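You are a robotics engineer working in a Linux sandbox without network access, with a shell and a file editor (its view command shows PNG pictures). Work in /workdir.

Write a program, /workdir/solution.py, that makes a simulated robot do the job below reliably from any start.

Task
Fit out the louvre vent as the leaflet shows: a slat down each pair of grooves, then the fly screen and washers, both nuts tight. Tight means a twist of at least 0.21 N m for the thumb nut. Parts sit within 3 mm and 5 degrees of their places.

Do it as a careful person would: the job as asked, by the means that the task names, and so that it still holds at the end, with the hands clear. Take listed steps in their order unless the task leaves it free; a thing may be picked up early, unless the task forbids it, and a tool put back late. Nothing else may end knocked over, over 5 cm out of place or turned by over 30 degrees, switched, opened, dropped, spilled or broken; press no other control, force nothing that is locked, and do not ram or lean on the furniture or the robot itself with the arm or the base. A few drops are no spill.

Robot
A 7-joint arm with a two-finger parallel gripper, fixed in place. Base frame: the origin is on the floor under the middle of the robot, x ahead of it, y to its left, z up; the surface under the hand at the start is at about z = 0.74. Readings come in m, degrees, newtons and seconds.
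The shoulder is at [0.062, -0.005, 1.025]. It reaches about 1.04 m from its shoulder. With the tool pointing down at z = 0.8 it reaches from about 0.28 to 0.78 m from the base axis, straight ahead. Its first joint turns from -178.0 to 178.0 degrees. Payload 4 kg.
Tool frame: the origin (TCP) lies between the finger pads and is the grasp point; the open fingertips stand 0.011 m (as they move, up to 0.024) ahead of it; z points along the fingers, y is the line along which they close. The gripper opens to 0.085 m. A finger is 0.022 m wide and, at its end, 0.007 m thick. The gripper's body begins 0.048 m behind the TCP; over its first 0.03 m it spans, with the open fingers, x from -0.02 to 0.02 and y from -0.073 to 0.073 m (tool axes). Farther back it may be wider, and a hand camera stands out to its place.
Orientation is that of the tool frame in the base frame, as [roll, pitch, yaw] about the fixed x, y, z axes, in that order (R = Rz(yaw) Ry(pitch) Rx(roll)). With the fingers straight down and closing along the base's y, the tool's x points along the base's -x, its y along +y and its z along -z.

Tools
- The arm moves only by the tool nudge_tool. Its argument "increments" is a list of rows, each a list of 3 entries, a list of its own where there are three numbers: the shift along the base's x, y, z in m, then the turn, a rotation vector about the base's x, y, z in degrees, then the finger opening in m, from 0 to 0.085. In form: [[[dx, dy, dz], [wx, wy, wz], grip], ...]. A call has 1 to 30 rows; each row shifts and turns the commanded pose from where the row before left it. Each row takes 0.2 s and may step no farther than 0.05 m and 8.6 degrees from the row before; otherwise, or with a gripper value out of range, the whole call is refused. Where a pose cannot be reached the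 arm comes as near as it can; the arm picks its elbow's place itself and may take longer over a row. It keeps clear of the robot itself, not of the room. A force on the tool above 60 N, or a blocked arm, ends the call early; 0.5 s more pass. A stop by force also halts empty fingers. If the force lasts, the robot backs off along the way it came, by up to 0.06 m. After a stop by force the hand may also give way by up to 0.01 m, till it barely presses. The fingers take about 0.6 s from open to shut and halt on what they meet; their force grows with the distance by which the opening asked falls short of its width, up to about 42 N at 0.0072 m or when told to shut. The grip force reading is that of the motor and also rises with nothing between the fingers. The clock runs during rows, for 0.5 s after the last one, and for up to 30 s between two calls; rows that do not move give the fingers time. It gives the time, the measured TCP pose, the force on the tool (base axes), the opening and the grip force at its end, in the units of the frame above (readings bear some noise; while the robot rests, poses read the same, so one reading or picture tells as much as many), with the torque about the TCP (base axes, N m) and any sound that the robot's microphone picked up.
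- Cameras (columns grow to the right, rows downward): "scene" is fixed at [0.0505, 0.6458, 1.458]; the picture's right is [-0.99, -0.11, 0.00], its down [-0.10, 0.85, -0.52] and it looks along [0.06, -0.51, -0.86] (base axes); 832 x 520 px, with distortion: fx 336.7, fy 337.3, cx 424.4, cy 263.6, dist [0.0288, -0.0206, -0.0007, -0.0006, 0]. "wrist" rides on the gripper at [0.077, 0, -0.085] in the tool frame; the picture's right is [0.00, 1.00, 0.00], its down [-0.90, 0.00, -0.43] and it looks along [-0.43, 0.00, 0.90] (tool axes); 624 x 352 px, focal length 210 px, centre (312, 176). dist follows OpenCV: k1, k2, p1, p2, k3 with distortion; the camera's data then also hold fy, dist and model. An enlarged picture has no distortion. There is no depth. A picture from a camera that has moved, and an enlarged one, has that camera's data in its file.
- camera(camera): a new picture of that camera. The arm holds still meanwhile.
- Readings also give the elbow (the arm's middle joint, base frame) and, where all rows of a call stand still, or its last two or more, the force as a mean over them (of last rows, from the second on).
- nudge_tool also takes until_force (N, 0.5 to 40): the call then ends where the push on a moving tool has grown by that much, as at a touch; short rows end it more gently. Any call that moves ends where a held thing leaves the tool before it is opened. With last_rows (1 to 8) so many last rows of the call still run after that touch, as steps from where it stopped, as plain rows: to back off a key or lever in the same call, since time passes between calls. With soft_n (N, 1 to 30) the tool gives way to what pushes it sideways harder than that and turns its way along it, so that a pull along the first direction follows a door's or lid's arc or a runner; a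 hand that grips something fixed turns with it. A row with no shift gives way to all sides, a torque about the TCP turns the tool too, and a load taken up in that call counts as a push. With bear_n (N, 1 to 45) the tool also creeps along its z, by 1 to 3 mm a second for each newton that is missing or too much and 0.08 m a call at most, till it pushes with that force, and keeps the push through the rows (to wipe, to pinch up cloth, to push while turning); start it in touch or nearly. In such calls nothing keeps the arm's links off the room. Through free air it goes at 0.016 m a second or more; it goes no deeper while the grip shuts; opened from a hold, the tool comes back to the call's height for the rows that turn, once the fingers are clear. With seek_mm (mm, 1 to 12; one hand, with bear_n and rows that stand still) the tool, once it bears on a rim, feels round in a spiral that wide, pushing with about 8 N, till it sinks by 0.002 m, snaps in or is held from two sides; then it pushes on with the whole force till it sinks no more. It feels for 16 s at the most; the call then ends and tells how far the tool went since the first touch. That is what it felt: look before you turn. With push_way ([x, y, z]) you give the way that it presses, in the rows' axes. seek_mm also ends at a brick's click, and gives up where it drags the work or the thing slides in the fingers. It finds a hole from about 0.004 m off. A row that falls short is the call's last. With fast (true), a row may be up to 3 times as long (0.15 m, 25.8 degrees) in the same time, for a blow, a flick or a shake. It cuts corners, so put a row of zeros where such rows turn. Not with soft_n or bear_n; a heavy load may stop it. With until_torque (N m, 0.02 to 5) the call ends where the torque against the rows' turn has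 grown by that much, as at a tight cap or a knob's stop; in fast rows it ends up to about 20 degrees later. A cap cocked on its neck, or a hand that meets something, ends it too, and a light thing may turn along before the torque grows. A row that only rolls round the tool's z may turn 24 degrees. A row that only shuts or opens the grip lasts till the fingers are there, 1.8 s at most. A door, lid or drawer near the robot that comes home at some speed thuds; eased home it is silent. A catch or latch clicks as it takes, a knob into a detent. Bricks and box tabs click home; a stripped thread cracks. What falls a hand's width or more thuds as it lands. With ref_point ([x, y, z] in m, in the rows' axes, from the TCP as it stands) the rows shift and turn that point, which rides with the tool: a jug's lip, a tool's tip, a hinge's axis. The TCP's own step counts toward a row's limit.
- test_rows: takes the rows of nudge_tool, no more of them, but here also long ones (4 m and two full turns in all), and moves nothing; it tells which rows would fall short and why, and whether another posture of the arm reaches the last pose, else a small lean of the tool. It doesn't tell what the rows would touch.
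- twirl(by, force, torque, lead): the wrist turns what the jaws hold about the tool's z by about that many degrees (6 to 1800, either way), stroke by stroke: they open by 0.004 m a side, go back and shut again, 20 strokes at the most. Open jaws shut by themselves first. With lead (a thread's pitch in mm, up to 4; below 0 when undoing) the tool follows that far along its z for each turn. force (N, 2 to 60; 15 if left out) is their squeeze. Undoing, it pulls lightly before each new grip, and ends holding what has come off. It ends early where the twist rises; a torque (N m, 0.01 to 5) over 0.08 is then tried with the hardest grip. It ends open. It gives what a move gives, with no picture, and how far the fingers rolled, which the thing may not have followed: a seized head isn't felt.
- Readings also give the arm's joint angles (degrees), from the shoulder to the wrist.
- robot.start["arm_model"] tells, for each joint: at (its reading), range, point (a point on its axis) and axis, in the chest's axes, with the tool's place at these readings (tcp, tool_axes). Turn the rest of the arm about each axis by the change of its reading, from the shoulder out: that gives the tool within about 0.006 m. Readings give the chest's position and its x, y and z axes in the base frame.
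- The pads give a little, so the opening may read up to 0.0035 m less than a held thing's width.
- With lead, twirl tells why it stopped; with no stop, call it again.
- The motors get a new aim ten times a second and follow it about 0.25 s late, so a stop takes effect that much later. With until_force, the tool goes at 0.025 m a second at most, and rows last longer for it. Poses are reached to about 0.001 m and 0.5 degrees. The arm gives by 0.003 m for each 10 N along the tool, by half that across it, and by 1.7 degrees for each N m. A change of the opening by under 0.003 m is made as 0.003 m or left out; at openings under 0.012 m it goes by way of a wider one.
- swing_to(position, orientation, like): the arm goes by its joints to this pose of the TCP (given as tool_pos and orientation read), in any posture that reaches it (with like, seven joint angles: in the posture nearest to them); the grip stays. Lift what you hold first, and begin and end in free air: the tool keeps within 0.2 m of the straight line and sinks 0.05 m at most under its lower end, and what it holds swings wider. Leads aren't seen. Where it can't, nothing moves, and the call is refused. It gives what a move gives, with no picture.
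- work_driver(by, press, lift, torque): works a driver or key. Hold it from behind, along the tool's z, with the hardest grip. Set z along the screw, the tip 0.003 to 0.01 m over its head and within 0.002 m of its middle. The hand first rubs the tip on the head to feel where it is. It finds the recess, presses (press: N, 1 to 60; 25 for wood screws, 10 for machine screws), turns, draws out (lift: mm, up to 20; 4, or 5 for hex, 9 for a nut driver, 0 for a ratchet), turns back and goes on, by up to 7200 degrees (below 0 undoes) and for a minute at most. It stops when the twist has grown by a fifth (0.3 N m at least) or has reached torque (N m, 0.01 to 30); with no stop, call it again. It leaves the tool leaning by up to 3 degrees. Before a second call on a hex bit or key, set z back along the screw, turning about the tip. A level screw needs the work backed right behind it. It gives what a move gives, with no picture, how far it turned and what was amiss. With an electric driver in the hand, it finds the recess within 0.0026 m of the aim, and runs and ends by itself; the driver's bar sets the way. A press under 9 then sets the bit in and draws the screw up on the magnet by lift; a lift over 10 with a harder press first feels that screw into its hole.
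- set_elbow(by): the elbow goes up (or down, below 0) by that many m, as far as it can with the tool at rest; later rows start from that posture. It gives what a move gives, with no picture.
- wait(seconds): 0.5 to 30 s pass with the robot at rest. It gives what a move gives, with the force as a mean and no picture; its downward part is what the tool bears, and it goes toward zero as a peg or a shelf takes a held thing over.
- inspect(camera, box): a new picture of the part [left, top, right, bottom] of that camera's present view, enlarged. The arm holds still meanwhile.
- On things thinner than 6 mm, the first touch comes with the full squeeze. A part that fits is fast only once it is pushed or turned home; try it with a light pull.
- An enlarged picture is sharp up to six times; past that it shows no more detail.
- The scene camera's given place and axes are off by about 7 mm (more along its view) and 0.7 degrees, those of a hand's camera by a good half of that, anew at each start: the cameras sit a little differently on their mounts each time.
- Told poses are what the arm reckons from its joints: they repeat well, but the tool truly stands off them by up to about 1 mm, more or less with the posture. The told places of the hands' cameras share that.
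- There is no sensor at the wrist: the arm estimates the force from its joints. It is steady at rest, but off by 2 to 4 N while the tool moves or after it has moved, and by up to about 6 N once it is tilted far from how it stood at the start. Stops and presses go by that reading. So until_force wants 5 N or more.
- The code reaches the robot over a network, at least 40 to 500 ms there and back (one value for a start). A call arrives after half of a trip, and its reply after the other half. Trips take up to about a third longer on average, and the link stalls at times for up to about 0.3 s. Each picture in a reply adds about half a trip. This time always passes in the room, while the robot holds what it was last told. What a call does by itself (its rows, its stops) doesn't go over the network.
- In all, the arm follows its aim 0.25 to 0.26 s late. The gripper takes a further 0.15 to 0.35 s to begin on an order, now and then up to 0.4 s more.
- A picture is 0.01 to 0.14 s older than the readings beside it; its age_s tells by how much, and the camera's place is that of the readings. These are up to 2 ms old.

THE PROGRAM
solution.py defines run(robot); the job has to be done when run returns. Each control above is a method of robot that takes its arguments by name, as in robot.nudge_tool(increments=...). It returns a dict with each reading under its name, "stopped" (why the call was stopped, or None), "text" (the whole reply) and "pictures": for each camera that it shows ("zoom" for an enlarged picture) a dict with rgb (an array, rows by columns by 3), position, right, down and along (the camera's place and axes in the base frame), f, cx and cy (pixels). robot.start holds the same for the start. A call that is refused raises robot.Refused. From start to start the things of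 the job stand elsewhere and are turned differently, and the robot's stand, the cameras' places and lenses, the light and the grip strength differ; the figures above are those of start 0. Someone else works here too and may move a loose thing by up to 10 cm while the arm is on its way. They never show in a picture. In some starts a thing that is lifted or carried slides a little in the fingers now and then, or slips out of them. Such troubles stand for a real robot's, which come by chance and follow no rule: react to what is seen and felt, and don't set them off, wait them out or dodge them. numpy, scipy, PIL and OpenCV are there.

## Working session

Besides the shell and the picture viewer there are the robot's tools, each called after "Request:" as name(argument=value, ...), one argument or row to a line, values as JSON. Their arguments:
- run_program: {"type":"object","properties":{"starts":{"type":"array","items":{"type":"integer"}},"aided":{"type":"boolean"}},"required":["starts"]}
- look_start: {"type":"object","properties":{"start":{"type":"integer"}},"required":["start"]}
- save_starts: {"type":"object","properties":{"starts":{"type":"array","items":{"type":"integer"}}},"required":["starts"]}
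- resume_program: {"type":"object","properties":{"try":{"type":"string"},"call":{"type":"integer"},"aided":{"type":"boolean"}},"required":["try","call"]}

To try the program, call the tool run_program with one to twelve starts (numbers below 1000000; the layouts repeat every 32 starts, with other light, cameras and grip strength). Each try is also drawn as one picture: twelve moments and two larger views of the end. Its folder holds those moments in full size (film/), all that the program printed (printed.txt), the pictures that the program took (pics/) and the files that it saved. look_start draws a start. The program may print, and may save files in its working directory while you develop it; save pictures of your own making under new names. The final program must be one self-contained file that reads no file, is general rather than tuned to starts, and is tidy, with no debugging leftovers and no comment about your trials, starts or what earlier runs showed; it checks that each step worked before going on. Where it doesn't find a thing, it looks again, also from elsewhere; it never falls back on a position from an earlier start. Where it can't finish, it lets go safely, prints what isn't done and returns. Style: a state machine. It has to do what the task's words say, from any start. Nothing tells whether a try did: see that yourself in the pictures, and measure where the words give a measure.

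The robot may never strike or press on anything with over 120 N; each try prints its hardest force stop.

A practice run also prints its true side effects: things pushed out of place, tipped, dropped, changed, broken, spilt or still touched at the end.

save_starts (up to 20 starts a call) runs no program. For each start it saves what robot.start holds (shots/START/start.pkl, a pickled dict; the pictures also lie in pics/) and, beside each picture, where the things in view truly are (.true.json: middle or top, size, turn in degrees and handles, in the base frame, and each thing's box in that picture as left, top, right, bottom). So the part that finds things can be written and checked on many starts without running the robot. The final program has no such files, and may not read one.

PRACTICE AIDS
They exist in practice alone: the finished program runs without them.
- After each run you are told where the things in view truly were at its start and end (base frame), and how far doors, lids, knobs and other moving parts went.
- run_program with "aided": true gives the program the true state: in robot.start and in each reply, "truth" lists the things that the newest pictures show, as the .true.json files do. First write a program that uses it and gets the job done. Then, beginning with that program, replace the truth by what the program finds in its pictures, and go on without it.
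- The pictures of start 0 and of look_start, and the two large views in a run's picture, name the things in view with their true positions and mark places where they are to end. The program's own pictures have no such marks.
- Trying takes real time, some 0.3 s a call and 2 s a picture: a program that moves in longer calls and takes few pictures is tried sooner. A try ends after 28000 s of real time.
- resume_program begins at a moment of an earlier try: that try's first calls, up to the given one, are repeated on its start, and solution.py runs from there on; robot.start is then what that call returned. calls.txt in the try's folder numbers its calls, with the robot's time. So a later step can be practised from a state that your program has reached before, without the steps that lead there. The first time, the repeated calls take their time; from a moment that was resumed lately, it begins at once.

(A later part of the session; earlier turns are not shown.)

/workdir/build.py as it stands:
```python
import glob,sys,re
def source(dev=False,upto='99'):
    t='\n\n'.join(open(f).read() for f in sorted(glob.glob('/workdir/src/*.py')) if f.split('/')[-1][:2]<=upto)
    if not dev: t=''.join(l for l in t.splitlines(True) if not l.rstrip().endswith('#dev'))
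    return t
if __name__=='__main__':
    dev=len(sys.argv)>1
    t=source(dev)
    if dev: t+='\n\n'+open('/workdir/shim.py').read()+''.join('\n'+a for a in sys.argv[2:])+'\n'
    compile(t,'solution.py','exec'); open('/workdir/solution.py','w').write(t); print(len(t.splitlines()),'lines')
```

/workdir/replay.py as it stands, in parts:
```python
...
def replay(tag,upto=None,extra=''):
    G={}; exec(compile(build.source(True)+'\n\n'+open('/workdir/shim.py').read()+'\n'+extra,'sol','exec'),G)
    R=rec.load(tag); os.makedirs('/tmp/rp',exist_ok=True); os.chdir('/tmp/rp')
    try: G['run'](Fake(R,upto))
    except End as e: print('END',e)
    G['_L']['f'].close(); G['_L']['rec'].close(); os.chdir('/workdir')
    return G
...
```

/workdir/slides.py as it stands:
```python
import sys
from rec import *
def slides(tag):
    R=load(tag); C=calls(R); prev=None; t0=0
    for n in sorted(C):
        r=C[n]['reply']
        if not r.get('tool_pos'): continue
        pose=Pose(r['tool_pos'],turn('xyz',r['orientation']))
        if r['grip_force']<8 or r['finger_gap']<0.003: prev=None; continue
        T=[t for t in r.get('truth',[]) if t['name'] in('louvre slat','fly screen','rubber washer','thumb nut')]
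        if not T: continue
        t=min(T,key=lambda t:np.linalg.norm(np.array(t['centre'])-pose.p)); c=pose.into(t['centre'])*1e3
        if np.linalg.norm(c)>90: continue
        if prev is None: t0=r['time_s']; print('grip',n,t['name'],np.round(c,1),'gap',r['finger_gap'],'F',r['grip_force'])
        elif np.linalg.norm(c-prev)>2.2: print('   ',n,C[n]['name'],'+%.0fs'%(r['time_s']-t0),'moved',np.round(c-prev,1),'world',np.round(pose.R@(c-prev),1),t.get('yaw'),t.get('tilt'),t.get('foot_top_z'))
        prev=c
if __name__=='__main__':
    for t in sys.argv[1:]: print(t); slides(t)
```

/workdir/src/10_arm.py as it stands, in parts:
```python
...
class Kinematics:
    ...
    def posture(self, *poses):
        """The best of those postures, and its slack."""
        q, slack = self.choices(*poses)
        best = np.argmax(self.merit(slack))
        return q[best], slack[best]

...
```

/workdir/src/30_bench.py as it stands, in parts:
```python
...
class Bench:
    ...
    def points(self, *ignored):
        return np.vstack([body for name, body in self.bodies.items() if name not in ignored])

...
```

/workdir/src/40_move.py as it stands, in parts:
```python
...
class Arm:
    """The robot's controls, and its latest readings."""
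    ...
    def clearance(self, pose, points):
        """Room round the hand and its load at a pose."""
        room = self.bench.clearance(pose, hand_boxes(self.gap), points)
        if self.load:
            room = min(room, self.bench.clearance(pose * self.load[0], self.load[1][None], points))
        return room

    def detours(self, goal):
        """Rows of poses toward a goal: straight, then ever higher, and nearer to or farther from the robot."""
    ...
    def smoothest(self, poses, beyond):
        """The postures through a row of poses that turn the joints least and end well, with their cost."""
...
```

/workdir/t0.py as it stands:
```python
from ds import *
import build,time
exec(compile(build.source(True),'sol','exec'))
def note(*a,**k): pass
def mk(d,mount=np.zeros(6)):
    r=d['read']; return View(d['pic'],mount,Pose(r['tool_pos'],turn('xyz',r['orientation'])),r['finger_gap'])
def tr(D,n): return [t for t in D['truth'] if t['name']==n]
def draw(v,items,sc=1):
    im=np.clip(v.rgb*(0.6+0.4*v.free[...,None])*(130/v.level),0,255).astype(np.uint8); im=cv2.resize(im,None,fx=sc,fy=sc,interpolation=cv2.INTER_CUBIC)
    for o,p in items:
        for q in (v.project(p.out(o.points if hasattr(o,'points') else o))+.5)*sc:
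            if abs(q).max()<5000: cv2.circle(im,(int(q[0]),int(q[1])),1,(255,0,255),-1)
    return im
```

```bash
cd /workdir && python held.py 011_start0 48 82; python slides.py 011_start0 011_start1; tail -32 runs/011_start1/log.txt; cat held.py rec.py
```

```text
48 nudge_ [-0.5 -0.4  0.1] [0.312, 0.433, 0.775] in tool [-19.2   0.6  34.1] yaw -93.0 tilt 0 z [0.748, 0.802] [0.5, 0.7, 1.3] 0.0227 0.0 
49 nudge_ [ 0.1  0.3 -0.7] [0.312, 0.433, 0.775] in tool [-19.2  -0.   32.4] yaw -93.0 tilt 0 z [0.748, 0.802] [-1.6, 2.6, 0.5] 0.0227 0.0 
50 camera  [0.312, 0.433, 0.775] in tool [-19.2  -0.   32.4] yaw -93.0 tilt 0 z [0.748, 0.802] 
51 inspec  [0.312, 0.433, 0.775] in tool [-19.2  -0.   32.4] yaw -93.0 tilt 0 z [0.748, 0.802] 
52 nudge_ [0. 0. 0.] [0.312, 0.432, 0.775] in tool [-20.1   0.2  31.9] yaw -93.0 tilt 0 z [0.748, 0.802] [-1.0, 2.9, 0.4] 0.0061 40.9 
53 wait  [0.312, 0.432, 0.775] in tool [-20.1   0.2  31.9] yaw -93.0 tilt 0 z [0.748, 0.802] [-1.0, 3.0, 0.3] 0.0061 40.9 
54 inspec  [0.312, 0.432, 0.775] in tool [-20.1   0.2  31.9] yaw -93.0 tilt 0 z [0.748, 0.802] 
55 inspec  [0.312, 0.432, 0.775] in tool [-20.1   0.2  31.9] yaw -93.0 tilt 0 z [0.748, 0.802] 
56 nudge_ [-0. -0. 70.] [0.312, 0.433, 0.845] in tool [-19.4   0.7  32.5] yaw -93.0 tilt 0 z [0.818, 0.872] [1.2, 0.5, 0.4] 0.0061 40.9 
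57 swing_  [0.304, 0.347, 0.879] in tool [-19.5  -0.3  32. ] yaw -41.0 tilt 10 z [0.852, 0.906] [-1.2, 0.8, -0.3] 0.0061 40.4 
58 swing_  [0.317, 0.197, 0.889] in tool [-19.1   0.4  32.2] yaw 53.0 tilt 28 z [0.864, 0.915] [-0.4, 0.0, -4.4] 0.0061 40.8 
59 swing_  [0.325, 0.151, 0.861] in tool [-21.    0.1  35. ] yaw 90.0 tilt 35 z [0.836, 0.886] [0.6, 0.6, -2.1] 0.0061 41.2 
60 inspec  [0.325, 0.151, 0.861] in tool [-21.    0.1  35. ] yaw 90.0 tilt 35 z [0.836, 0.886] 
61 inspec  [0.325, 0.151, 0.861] in tool [-21.    0.1  35. ] yaw 90.0 tilt 35 z [0.836, 0.886] 
62 inspec  [0.325, 0.151, 0.861] in tool [-21.    0.1  35. ] yaw 90.0 tilt 35 z [0.836, 0.886] 
63 nudge_ [-14.4  -8.3 -13.4] [0.31, 0.153, 0.85] in tool [-20.8  -0.5  34. ] yaw 98.0 tilt 38 z [0.805, 0.894] [1.3, -1.3, -2.8] 0.0061 40.9 
64 camera  [0.31, 0.153, 0.849] in tool [-21.    0.   34.8] yaw 98.0 tilt 38 z [0.805, 0.894] 
65 nudge_ [ 3.8  0.7 -6.3] [0.313, 0.154, 0.843] in tool [-20.9  -0.2  34.2] yaw 99.0 tilt 38 z [0.798, 0.888] [-1.1, 0.3, -2.3] 0.0061 40.7 
66 nudge_ [0.3 0.3 0.1] [0.313, 0.154, 0.843] in tool [-20.9  -0.1  34.5] yaw 99.0 tilt 38 z [0.798, 0.888] [-1.0, 0.5, -2.4] 0.0061 40.9 
67 nudge_ [ 0.4  0.3 -0.1] [0.314, 0.153, 0.844] in tool [-20.   -0.3  34.3] yaw 98.0 tilt 37 z [0.799, 0.888] [-0.2, 0.6, -2.4] 0.0061 41.2 
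68 nudge_ [-0.2  0.1 -0.4] [0.314, 0.155, 0.842] in tool [-20.9   0.3  34.8] yaw 98.0 tilt 38 z [0.798, 0.887] [0.5, -0.1, -2.5] 0.0061 40.7 
69 nudge_ [-0.1 -0.5  0.3] [0.313, 0.153, 0.843] in tool [-20.    0.2  34.7] yaw 99.0 tilt 37 z [0.799, 0.887] [0.5, -0.9, -1.3] 0.0061 40.4 
70 nudge_ [ 0.2  0.2 -0.2] [0.313, 0.153, 0.843] in tool [-20.1   0.6  34.7] yaw 99.0 tilt 37 z [0.799, 0.888] [0.5, -1.6, -1.7] 0.0061 40.3 
71 nudge_ [ 0.1  0.3 -0.3] [0.314, 0.154, 0.843] in tool [-20.3  -0.2  34.8] yaw 98.0 tilt 38 z [0.798, 0.888] [0.7, -0.9, -0.3] 0.0061 41.1 
72 nudge_ [ 6.9 -0.4 -9.9] [0.321, 0.153, 0.833] in tool [-20.1  -0.4  34.3] yaw 99.0 tilt 38 z [0.788, 0.877] [0.2, 0.0, -1.8] 0.0061 41.3 
73 inspec  [0.321, 0.153, 0.833] in tool [-20.1  -0.4  34.3] yaw 99.0 tilt 38 z [0.788, 0.877] 
74 nudge_ [ 16.1   0.5 -23.6] [0.337, 0.154, 0.809] in tool [-20.1  -0.1  34. ] yaw 99.0 tilt 38 z [0.764, 0.853] [1.4, -2.2, -2.4] 0.0061 41.0 
75 inspec  [0.337, 0.154, 0.81] in tool [-19.9  -0.6  33.2] yaw 98.0 tilt 38 z [0.765, 0.854] 
76 nudge_ [0. 0. 0.] [0.346, 0.153, 0.791] in tool [-24.3   3.6  54.5] yaw 106.0 tilt 44 z [0.74, 0.841] [0.5, -2.5, -0.4] 0.013 0.0 
77 nudge_ [-27.6  -0.6  39. ] [0.346, 0.153, 0.791] in tool [-35.9   3.3 100.8] yaw 106.0 tilt 44 z [0.74, 0.841] [1.7, -1.0, -0.9] 0.013 0.0 
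78 nudge_ [ 0.  0. 20.] [0.346, 0.153, 0.791] in tool [-39.9  14.6 116.6] yaw 106.0 tilt 44 z [0.74, 0.841] [0.2, -1.4, -2.1] 0.013 0.0 
79 camera  [0.346, 0.153, 0.791] in tool [-39.9  14.6 116.6] yaw 106.0 tilt 44 z [0.74, 0.841] 
80 nudge_ [  0.   0. 100.] [0.346, 0.153, 0.791] in tool [-60.6  71.5 195.9] yaw 106.0 tilt 44 z [0.74, 0.841] [1.3, 1.1, -0.1] 0.013 0.0 
81 camera  [0.346, 0.153, 0.791] in tool [-60.6  71.5 195.9] yaw 106.0 tilt 44 z [0.74, 0.841] 
82 camera  [0.346, 0.153, 0.791] in tool [-60.6  71.5 195.9] yaw 106.0 tilt 44 z [0.74, 0.841] 
011_start0
grip 52 louvre slat [-20.1   0.2  31.9] gap 0.0061 F 40.9
    59 swing_to +16s moved [-1.9 -0.3  2.8] world [ 2.2  0.2 -2.6] 90.0 35 [0.836, 0.886]
011_start1
grip 54 louvre slat [-23.4  -0.2  28.1] gap 0.0061 F 43.5
    85 nudge_tool +33s moved [-1.   0.1 -3.6] world [-1.4  2.9  1.8] 96.0 37 [0.76, 0.843]
37 78s slats 6 ([0.4287 0.3309 0.8024] [0.6579 0.3341 0.8024] [0.4744 0.3316 0.8024] [0.6120 0.3335 0.8024] [0.5202 0.3321 0.8024] [0.5659 0.3329 0.8024])
37 78s STATE choose_step
37 78s STATE take_slat
37 78s plan 0 slat 0 -1 0.0260 (40 0.0000 16.00 16 138.25)
42 97s travel [0.4274 0.4128 0.8619] q [30.00 37.04 0.0000 109.35 -73.76 35.79 124.22] got [-1.90 0.0638 -2.60 0.2497 0.5640 -1.49 -0.1202]
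44 98s fit [-2.35 -0.87 0.00 0.00 0.00 0.46] sup 1.00 24 doubt [0.27 2.48 0.00 0.00 0.00 1.61] views (44) take_slat
45 98s fit [-0.21 -0.18 0.00 0.00 0.00 0.14] sup 1.00 48 doubt [0.04 0.44 0.00 0.00 0.00 0.29] views (44 45) take_slat
53 106s fit [-0.81 -0.36 0.00 0.00 0.00 0.05] sup 1.00 88 doubt [0.04 0.18 0.00 0.00 0.00 0.12] views (52 53) take_slat
53 106s fit [0.11 -0.36 -1.18 0.00 0.00 0.08] sup 1.00 136 doubt [0.05 0.17 0.09 0.00 0.00 0.12] views (44 45 52 53) take_slat
57 109s fit [0.61 -0.33 1.31 0.00 1.50 -0.17] sup 1.00 272 doubt [0.38 0.02 0.67 0.00 0.67 0.02] views (56 57) <genexpr>
57 109s fit [0.59 -0.33 7.25 0.00 1.45 -0.17] sup 1.00 272 doubt [0.38 0.02 0.68 0.00 0.68 0.02] views (56 57) <genexpr>
58 113s STATE insert_slat
61 123s travel [0.3537 0.0506 0.8929] q [57.70 29.84 0.0000 134.39 56.81 58.61 149.50] got [-2.50 0.2623 -3.00 -0.1925 0.8888 1.29 -0.8984]
63 123s fit [1.08 0.99 -14.19 0.00 -10.33 -0.59] sup 0.84 219 doubt [0.34 0.06 1.55 0.00 1.40 0.05] views (62 63) <genexpr>
63 123s fit [1.07 0.99 -8.37 0.00 -10.52 -0.60] sup 0.84 218 doubt [0.34 0.06 1.56 0.00 1.41 0.05] views (62 63) <genexpr>
63 123s slat moved [-0.0932 0.6685 -16.62] [-0.0654 -10.31 -0.6065] low [9.57 0.5559 -69.74]
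64 123s fit [0.19 -0.13 0.00 0.00 0.00 0.00] sup 1.00 24 doubt [0.04 0.03 0.00 0.00 0.00 0.00] views (64) slat_end
66 125s fit [-0.10 0.53 0.32 0.00 0.00 0.03] sup 0.98 246 doubt [0.24 0.19 0.22 0.00 0.00 0.10] views (66) measure_vent
70 128s fit [1.64 -0.08 0.00 0.00 0.00 0.00] sup 0.58 14 doubt [0.08 0.04 0.00 0.00 0.00 0.00] views (70) slat_end
70 128s enter 0.0000 0.0070 at [0.8469 -0.5358 -7.01] rise 1.45 [0.7000 0.9000 -1.80]
73 130s fit [1.34 -0.11 9.30 0.00 7.19 0.45] sup 0.99 260 doubt [0.49 0.03 0.76 0.00 0.79 0.03] views (72 73) <genexpr>
73 130s fit [1.25 -0.10 15.05 0.00 6.96 0.45] sup 0.99 260 doubt [0.49 0.03 0.77 0.00 0.80 0.03] views (72 73) <genexpr>
73 130s slat moved [2.29 -0.6395 10.64] [-0.0392 7.24 0.4889] low [-4.52 -0.7054 -42.93]
74 130s fit [-0.13 -0.15 0.00 0.00 0.00 0.00] sup 1.00 24 doubt [0.04 0.04 0.00 0.00 0.00 0.00] views (74) slat_end
76 132s fit [-0.00 0.01 0.05 0.00 0.00 -0.04] sup 0.97 231 doubt [0.25 0.23 0.23 0.00 0.00 0.11] views (76) measure_vent
84 139s fit [-0.11 -0.19 0.00 0.00 0.00 0.00] sup 1.00 24 doubt [0.04 0.04 0.00 0.00 0.00 0.00] views (84) slat_end
84 139s enter -1.00 0.0070 at [-0.8335 0.1738 -6.94] rise 0.0181 [-0.2000 1.70 -0.3000]
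86 141s fit [0.00 -0.84 0.00 0.00 0.00 0.00] sup 0.33 8 doubt [5.00 0.07 0.00 0.00 0.00 0.00] views (86) slat_end
86 141s enter -1.00 0.0320 at [0.1931 1.09 -30.57] rise 0.1305 [-0.4000 -1.40 4.10]
89 145s STATE inspect_slats
89 145s SETBACK no clear way to the next place
93 148s END real 118.41 cpu 8.72
import sys
from rec import *
def held(tag,a,b,name='louvre slat'):
    R=load(tag); C=calls(R); pose=None
    for n in range(0,b+1):
        if n not in C: continue
        r=C[n]['reply']
        if r.get('tool_pos'): pose=Pose(r['tool_pos'],turn('xyz',r['orientation'])); last=r
        if n<a: continue
        T=[t for t in r.get('truth',[]) if t['name']==name]
        s=''
        if T:
            t=min(T,key=lambda t:np.linalg.norm(np.array(t['centre'])-pose.p))
            s='%s in tool %s yaw %s tilt %s z %s'%(t['centre'],np.round(pose.into(t['centre'])*1e3,1),t.get('yaw'),t.get('tilt'),t.get('foot_top_z'))
        kw=C[n]['kw']; inc=kw.get('increments')
        d=np.round(np.sum([i[0] for i in inc],0)*1e3,1) if inc else ''
        print(n,C[n]['name'][:6],d,s,*((r['contact_force'],r['finger_gap'],r['grip_force']) if r.get('tool_pos') else ()),'STOP' if r.get('stopped') else '')
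if __name__=='__main__': held(sys.argv[1],int(sys.argv[2]),int(sys.argv[3]),*sys.argv[4:])
"""helpers to read a run's record"""
import pickle,glob,sys,cv2,numpy as np
import build
G={}
exec(build.source(False),G); globals().update({k:v for k,v in G.items() if not k.startswith('__')})
def folder(tag):
    g=sorted(glob.glob('/workdir/runs/%s*'%tag)); return g[-1]
def load(tag):
    out=[]; f=open(folder(tag)+'/rec.pkl','rb')
    while True:
        try: out.append(pickle.load(f))
        except EOFError: break
    return out
def pic(c):
    ps=c['reply']['pictures']
    p=ps.get('zoom') or ps.get('wrist') or ps.get('scene')
    return dict(p,rgb=cv2.imdecode(p['rgb'],1)) if p else None
def calls(R): return {r['n']:r for r in R if r['kind']=='call'}
def sheet(ims,cols,out,sc=1.0):
    ims=[cv2.resize(i,None,fx=sc,fy=sc,interpolation=cv2.INTER_AREA if sc<1 else cv2.INTER_CUBIC) for i in ims]
    h=max(i.shape[0] for i in ims); w=max(i.shape[1] for i in ims); rows=-(-len(ims)//cols)
    S=np.zeros((rows*h,cols*w,3),np.uint8)
    for k,i in enumerate(ims): S[k//cols*h:k//cols*h+i.shape[0],k%cols*w:k%cols*w+i.shape[1]]=i
    cv2.imwrite(out,S[...,::-1])
def overlay(R,n,fits=True,last=True):
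    c=calls(R)[n]; p=pic(c); im=p['rgb'].copy()
    if fits:
        F=[r for r in R if r['kind']=='fit' and any(v[0]==n for v in r['views'])]
        for r in (F[-1:] if last else F):
            v=[v for v in r['views'] if v[0]==n][-1]
            pts=Pose(*r['pose']).out(r['outline'][0]); s=Pose(v[1],v[2]).into(pts)
            px=p['f']*s[:,:2]/np.maximum(s[:,2:],0.005)+[p['cx']-0.5,p['cy']-0.5]
            free=np.unpackbits(v[3])[:im.shape[0]*im.shape[1]].reshape(im.shape[:2])
            for x,y in px:
                if 0<=x<im.shape[1]-1 and 0<=y<im.shape[0]-1: im[int(round(y)),int(round(x))]=(0,255,255) if free[int(y),int(x)] else (255,0,255)
    cv2.putText(im,str(n),(5,18),0,0.6,(255,255,0),2)
    return im
if __name__=='__main__':
    a=sys.argv[1:]; R=load(a[0]); opts=[x for x in a[1:] if x.startswith('-')]; ns=[int(x) for x in a[1:] if not x.startswith('-')]
    ims=[overlay(R,n,'-raw' not in opts,'-all' not in opts) for n in ns]
    sheet(ims,1 if len(ims)==1 else 2 if len(ims)<=6 else 3,'/workdir/v1.png',2 if len(ims)==1 else 1.2 if len(ims)<=6 else 0.9)
```

```bash
cd /workdir && python rec.py 011_start0 54 55 60 61 62 73
```

```text
(no output)
```

View /workdir/v1.png

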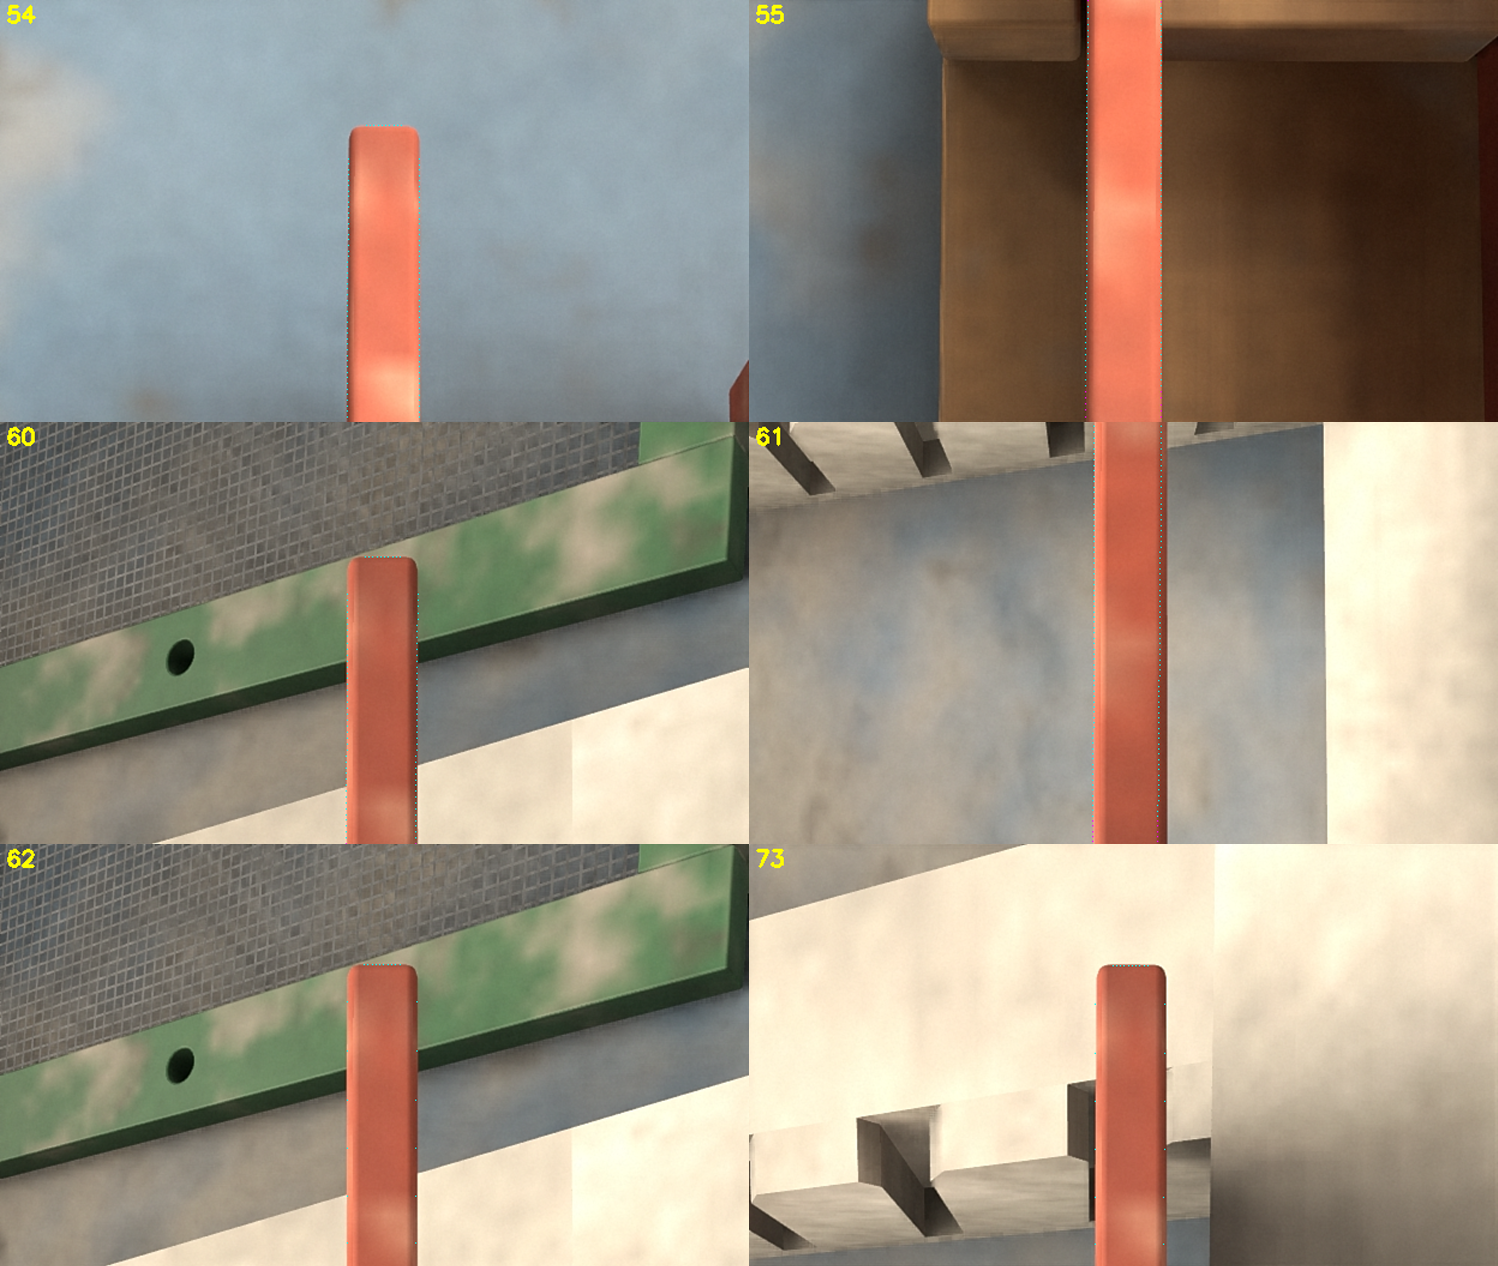

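```bash
cd /workdir && stat -c '%w %y %n' runs/011_start*/log.txt runs/011_start*/rec.pkl runs/011_start*/calls.txt; cat replay.py t7.py layouts.py
```

```text
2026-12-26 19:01:28.849725847 +0000 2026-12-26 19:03:20.749720821 +0000 runs/011_start0/log.txt
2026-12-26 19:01:27.741725896 +0000 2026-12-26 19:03:26.153720579 +0000 runs/011_start1/log.txt
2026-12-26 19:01:28.849725847 +0000 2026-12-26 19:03:20.749720821 +0000 runs/011_start0/rec.pkl
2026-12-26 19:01:27.741725896 +0000 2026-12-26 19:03:26.153720579 +0000 runs/011_start1/rec.pkl
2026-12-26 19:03:28.809720459 +0000 1970-01-01 00:00:00.000000000 +0000 runs/011_start0/calls.txt
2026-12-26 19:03:33.841720233 +0000 1970-01-01 00:00:00.000000000 +0000 runs/011_start1/calls.txt
"""replays a run's replies into the present source; drops into the handler on divergence"""
import sys,pickle,cv2,numpy as np,build,rec,os
class End(BaseException): pass
class Fake:
    class Refused(Exception): pass
    def __init__(s,R,upto=None):
        s.R=[r for r in R if r['kind'] in('call','refused')]; s.i=1; s.start=s.dec(s.R[0]); s.upto=upto
    def dec(s,r):
        d=dict(r['reply']); d['pictures']={c:dict(p,rgb=cv2.imdecode(p['rgb'],1)) for c,p in d['pictures'].items()}; return d
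    def __getattr__(s,name):
        def call(**kw):
            if s.i>=len(s.R): raise End('end of record at %s'%name)
            r=s.R[s.i]; s.i+=1
            if s.upto and r['n']>s.upto: raise End('upto')
            if r['name']!=name: raise End('diverged at %d: %s instead of %s'%(r['n'],name,r['name']))
            if r['kind']=='refused': raise s.Refused(r['text'])
            return s.dec(r)
        return call
def replay(tag,upto=None,extra=''):
    G={}; exec(compile(build.source(True)+'\n\n'+open('/workdir/shim.py').read()+'\n'+extra,'sol','exec'),G)
    R=rec.load(tag); os.makedirs('/tmp/rp',exist_ok=True); os.chdir('/tmp/rp')
    try: G['run'](Fake(R,upto))
    except End as e: print('END',e)
    G['_L']['f'].close(); G['_L']['rec'].close(); os.chdir('/workdir')
    return G
if __name__=='__main__':
    replay(sys.argv[1],int(sys.argv[2]) if len(sys.argv)>2 else None)
from t0 import *
from layouts import layout
class R:
    def __init__(s,st): s.start=st
for s in [0,1,5,6,7,8,9,10,14,18,20,26,27,28,29,31]:
    L=layout(s); g=lambda n:[t for t in L if t['name']==n]
    if not g('louvre frame') or len(g('louvre slat'))<6: print(s,'incomplete',len(g('louvre slat'))); continue
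    arm=Arm(R(pickle.load(open(f'shots/{s}/start.pkl','rb')))); b=arm.bench; t0=time.time()
    F=g('louvre frame')[0]; vent=Pose.flat(*F['centre'][:2],.795,F['yaw']+90); b.put('vent',vent,VENT_BODY)
    if g('leaflet'): T=g('leaflet')[0]; lf=Pose.flat(*T['centre'][:2],.74,T['yaw']+90)*Pose([-.094,0,0])
    else: lf=vent*Pose([.2,0,-.055])
    b.put('leaflet',lf,LEAFLET_BODY)
    slats={f's{i}':Pose.flat(*t['centre'][:2],.802,t['yaw']) for i,t in enumerate(sorted(g('louvre slat'),key=lambda t:t['centre'][0]))}
    for n,p in slats.items(): b.put(n,p,grid(*SLAT_BOX))
    o=[]
    for gr in range(6):
        try:
            P=SlatPlan(arm,vent,gr,slats); slats.pop(P.name); b.remove(P.name)
            arm.gap=.006; arm.load=(P.grip.inverse(),SLAT_BOX); arm.pose=P.slat*P.take*Pose(SLAT_LIFT*UP@P.grip.R); arm.joints=arm.kin.posture(arm.pose)[0]
            W=[p*P.grip for p in way_into_groove(vent,gr,P.side)]; w=arm.route(W[0],W[1:]); hi=max(p.p[2] for p,_ in w)
            o.append('%s%+d b%d s%d d%d k%d/%d t%d v%d z%.2f'%(P.name,P.side,P.dev[0],P.dev[1]*1e3,round(P.depth*1e3),*P.dev[2:],len(w),hi))
        except Setback as e: o.append(str(e)[:12])
    print(s,vent.p[:2],*o,round(time.time()-t0),sep='|')
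import json,glob,re,pickle,numpy as np
def layout(s):
    T={}
    for f in glob.glob(f'/workdir/shots/{s}/**/*.true.json',recursive=True):
        d=json.load(open(f)); d=d if isinstance(d,list) else d.get('things',d)
        for t in d: T[(t['name'],tuple(np.round(t['centre'],3)))]=t
    for f in glob.glob(f'/workdir/runs/007_start{s}/data.pkl'):
        for t in pickle.load(open(f,'rb'))['truth']:
            if not any(k[0]==t['name'] and np.linalg.norm(np.array(k[1])-t['centre'])<.01 for k in T): T[(t['name'],tuple(np.round(t['centre'],3)))]=t
    return list(T.values())
```

```bash
cd /workdir && cat > t12.py <<'EOF'
from replay import *
extra='''
_route=Arm.route
def route(self,goal,beyond):
    try: return _route(self,goal,beyond)
    except Setback:
        print('joints',self.joints,'pose',self.pose.p,'goal',goal.p,goal.yaw,self.kin.posture(goal))
        pts=self.bench.points(); print([self.clearance(p,pts) for p in (self.pose,goal)])
        for poses in self.detours(goal):
            c,w=self.smoothest(poses[1:],beyond); print(len(poses),c,[round(self.kin.posture(p)[1]) for p in poses]); 
            if np.isfinite(c): print(np.round(w))
        raise
Arm.route=route
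'''
replay('011_start0',None,extra)
EOF
python t12.py
```

```text
joints [ 72.1  14.   -4.3 142.3  56.   47.8 141.5] pose [0.28681885 0.14365154 0.89994225] goal [0.45739472 0.20865904 0.9968071 ] -98.36310803119046 (array([  33.58521886,   26.77874585,    0.        ,   81.85265659,
          8.68115534,   79.23508581, -134.1601281 ]), np.float64(37.76491418636026))
[np.float32(0.05), np.float32(0.05)]
6 inf [5, 22, 23, 25, 33, 38]
19 inf [5, -9, -17, -15, -3, 14, 32, 50, 55, 48, 43, 39, 37, 36, 26, 27, 26, 26, 38]
8 inf [5, 13, 12, 23, 26, 34, 35, 38]
21 inf [5, 3, -6, -9, -3, 9, 25, 42, 54, 50, 43, 39, 35, 32, 31, 27, 27, 25, 25, 31, 38]
8 inf [5, 14, 14, 25, 26, 35, 34, 38]
21 inf [5, 4, -4, -5, 2, 16, 33, 52, 56, 48, 41, 36, 32, 29, 28, 27, 26, 23, 26, 31, 38]
8 inf [5, 11, -2, 25, 26, 35, 28, 38]
21 inf [5, 5, 5, 4, 6, 12, 21, 35, 47, 43, 37, 32, 28, 26, 24, 24, 21, 21, 25, 26, 38]
8 inf [5, 10, 16, 26, 29, 37, 28, 38]
21 inf [5, 4, 8, 8, 14, 20, 35, 49, 49, 41, 34, 28, 24, 21, 20, 20, 19, 19, 24, 25, 38]
8 inf [5, 12, 0, 10, 23, 34, 28, 38]
21 inf [5, 9, 2, -1, -3, 1, 8, 21, 32, 42, 38, 34, 31, 29, 28, 27, 24, 22, 25, 26, 38]
8 inf [5, 8, 10, 20, 30, 28, 17, 38]
21 inf [5, 6, 14, 7, 3, 6, 15, 27, 40, 33, 27, 22, 18, 15, 14, 14, 13, 13, 15, 15, 38]
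8 inf [5, 6, 18, 25, 34, 25, 17, 38]
21 inf [5, 6, 20, 13, 13, 19, 32, 48, 39, 30, 23, 16, 11, 8, 7, 7, 9, 10, 13, 14, 38]
8 inf [5, 8, 8, 15, 23, 30, 18, 38]
21 inf [5, 6, 10, -5, -17, -15, 1, 6, 14, 24, 28, 24, 22, 20, 19, 18, 16, 15, 17, 16, 38]
8 inf [5, 6, 17, 25, 25, 16, 4, 38]
21 inf [5, 11, 14, 6, 2, 4, 10, 22, 28, 21, 15, 10, 5, 3, 1, 0, 0, 1, 1, 1, 38]
8 inf [5, 6, 7, 12, 20, 18, 5, 38]
21 inf [5, 10, 7, -10, -17, -21, -2, -1, 6, 8, 14, 11, 10, 8, 7, 6, 6, 5, 4, 2, 38]
8 inf [5, 12, 14, 11, 6, -2, -30, 38]
21 inf [5, 18, 10, -8, -9, -12, -3, 4, 12, 2, -2, -6, -10, -12, -15, -17, -18, -21, -26, -31, 38]
stopped: no clear way to the next place
```

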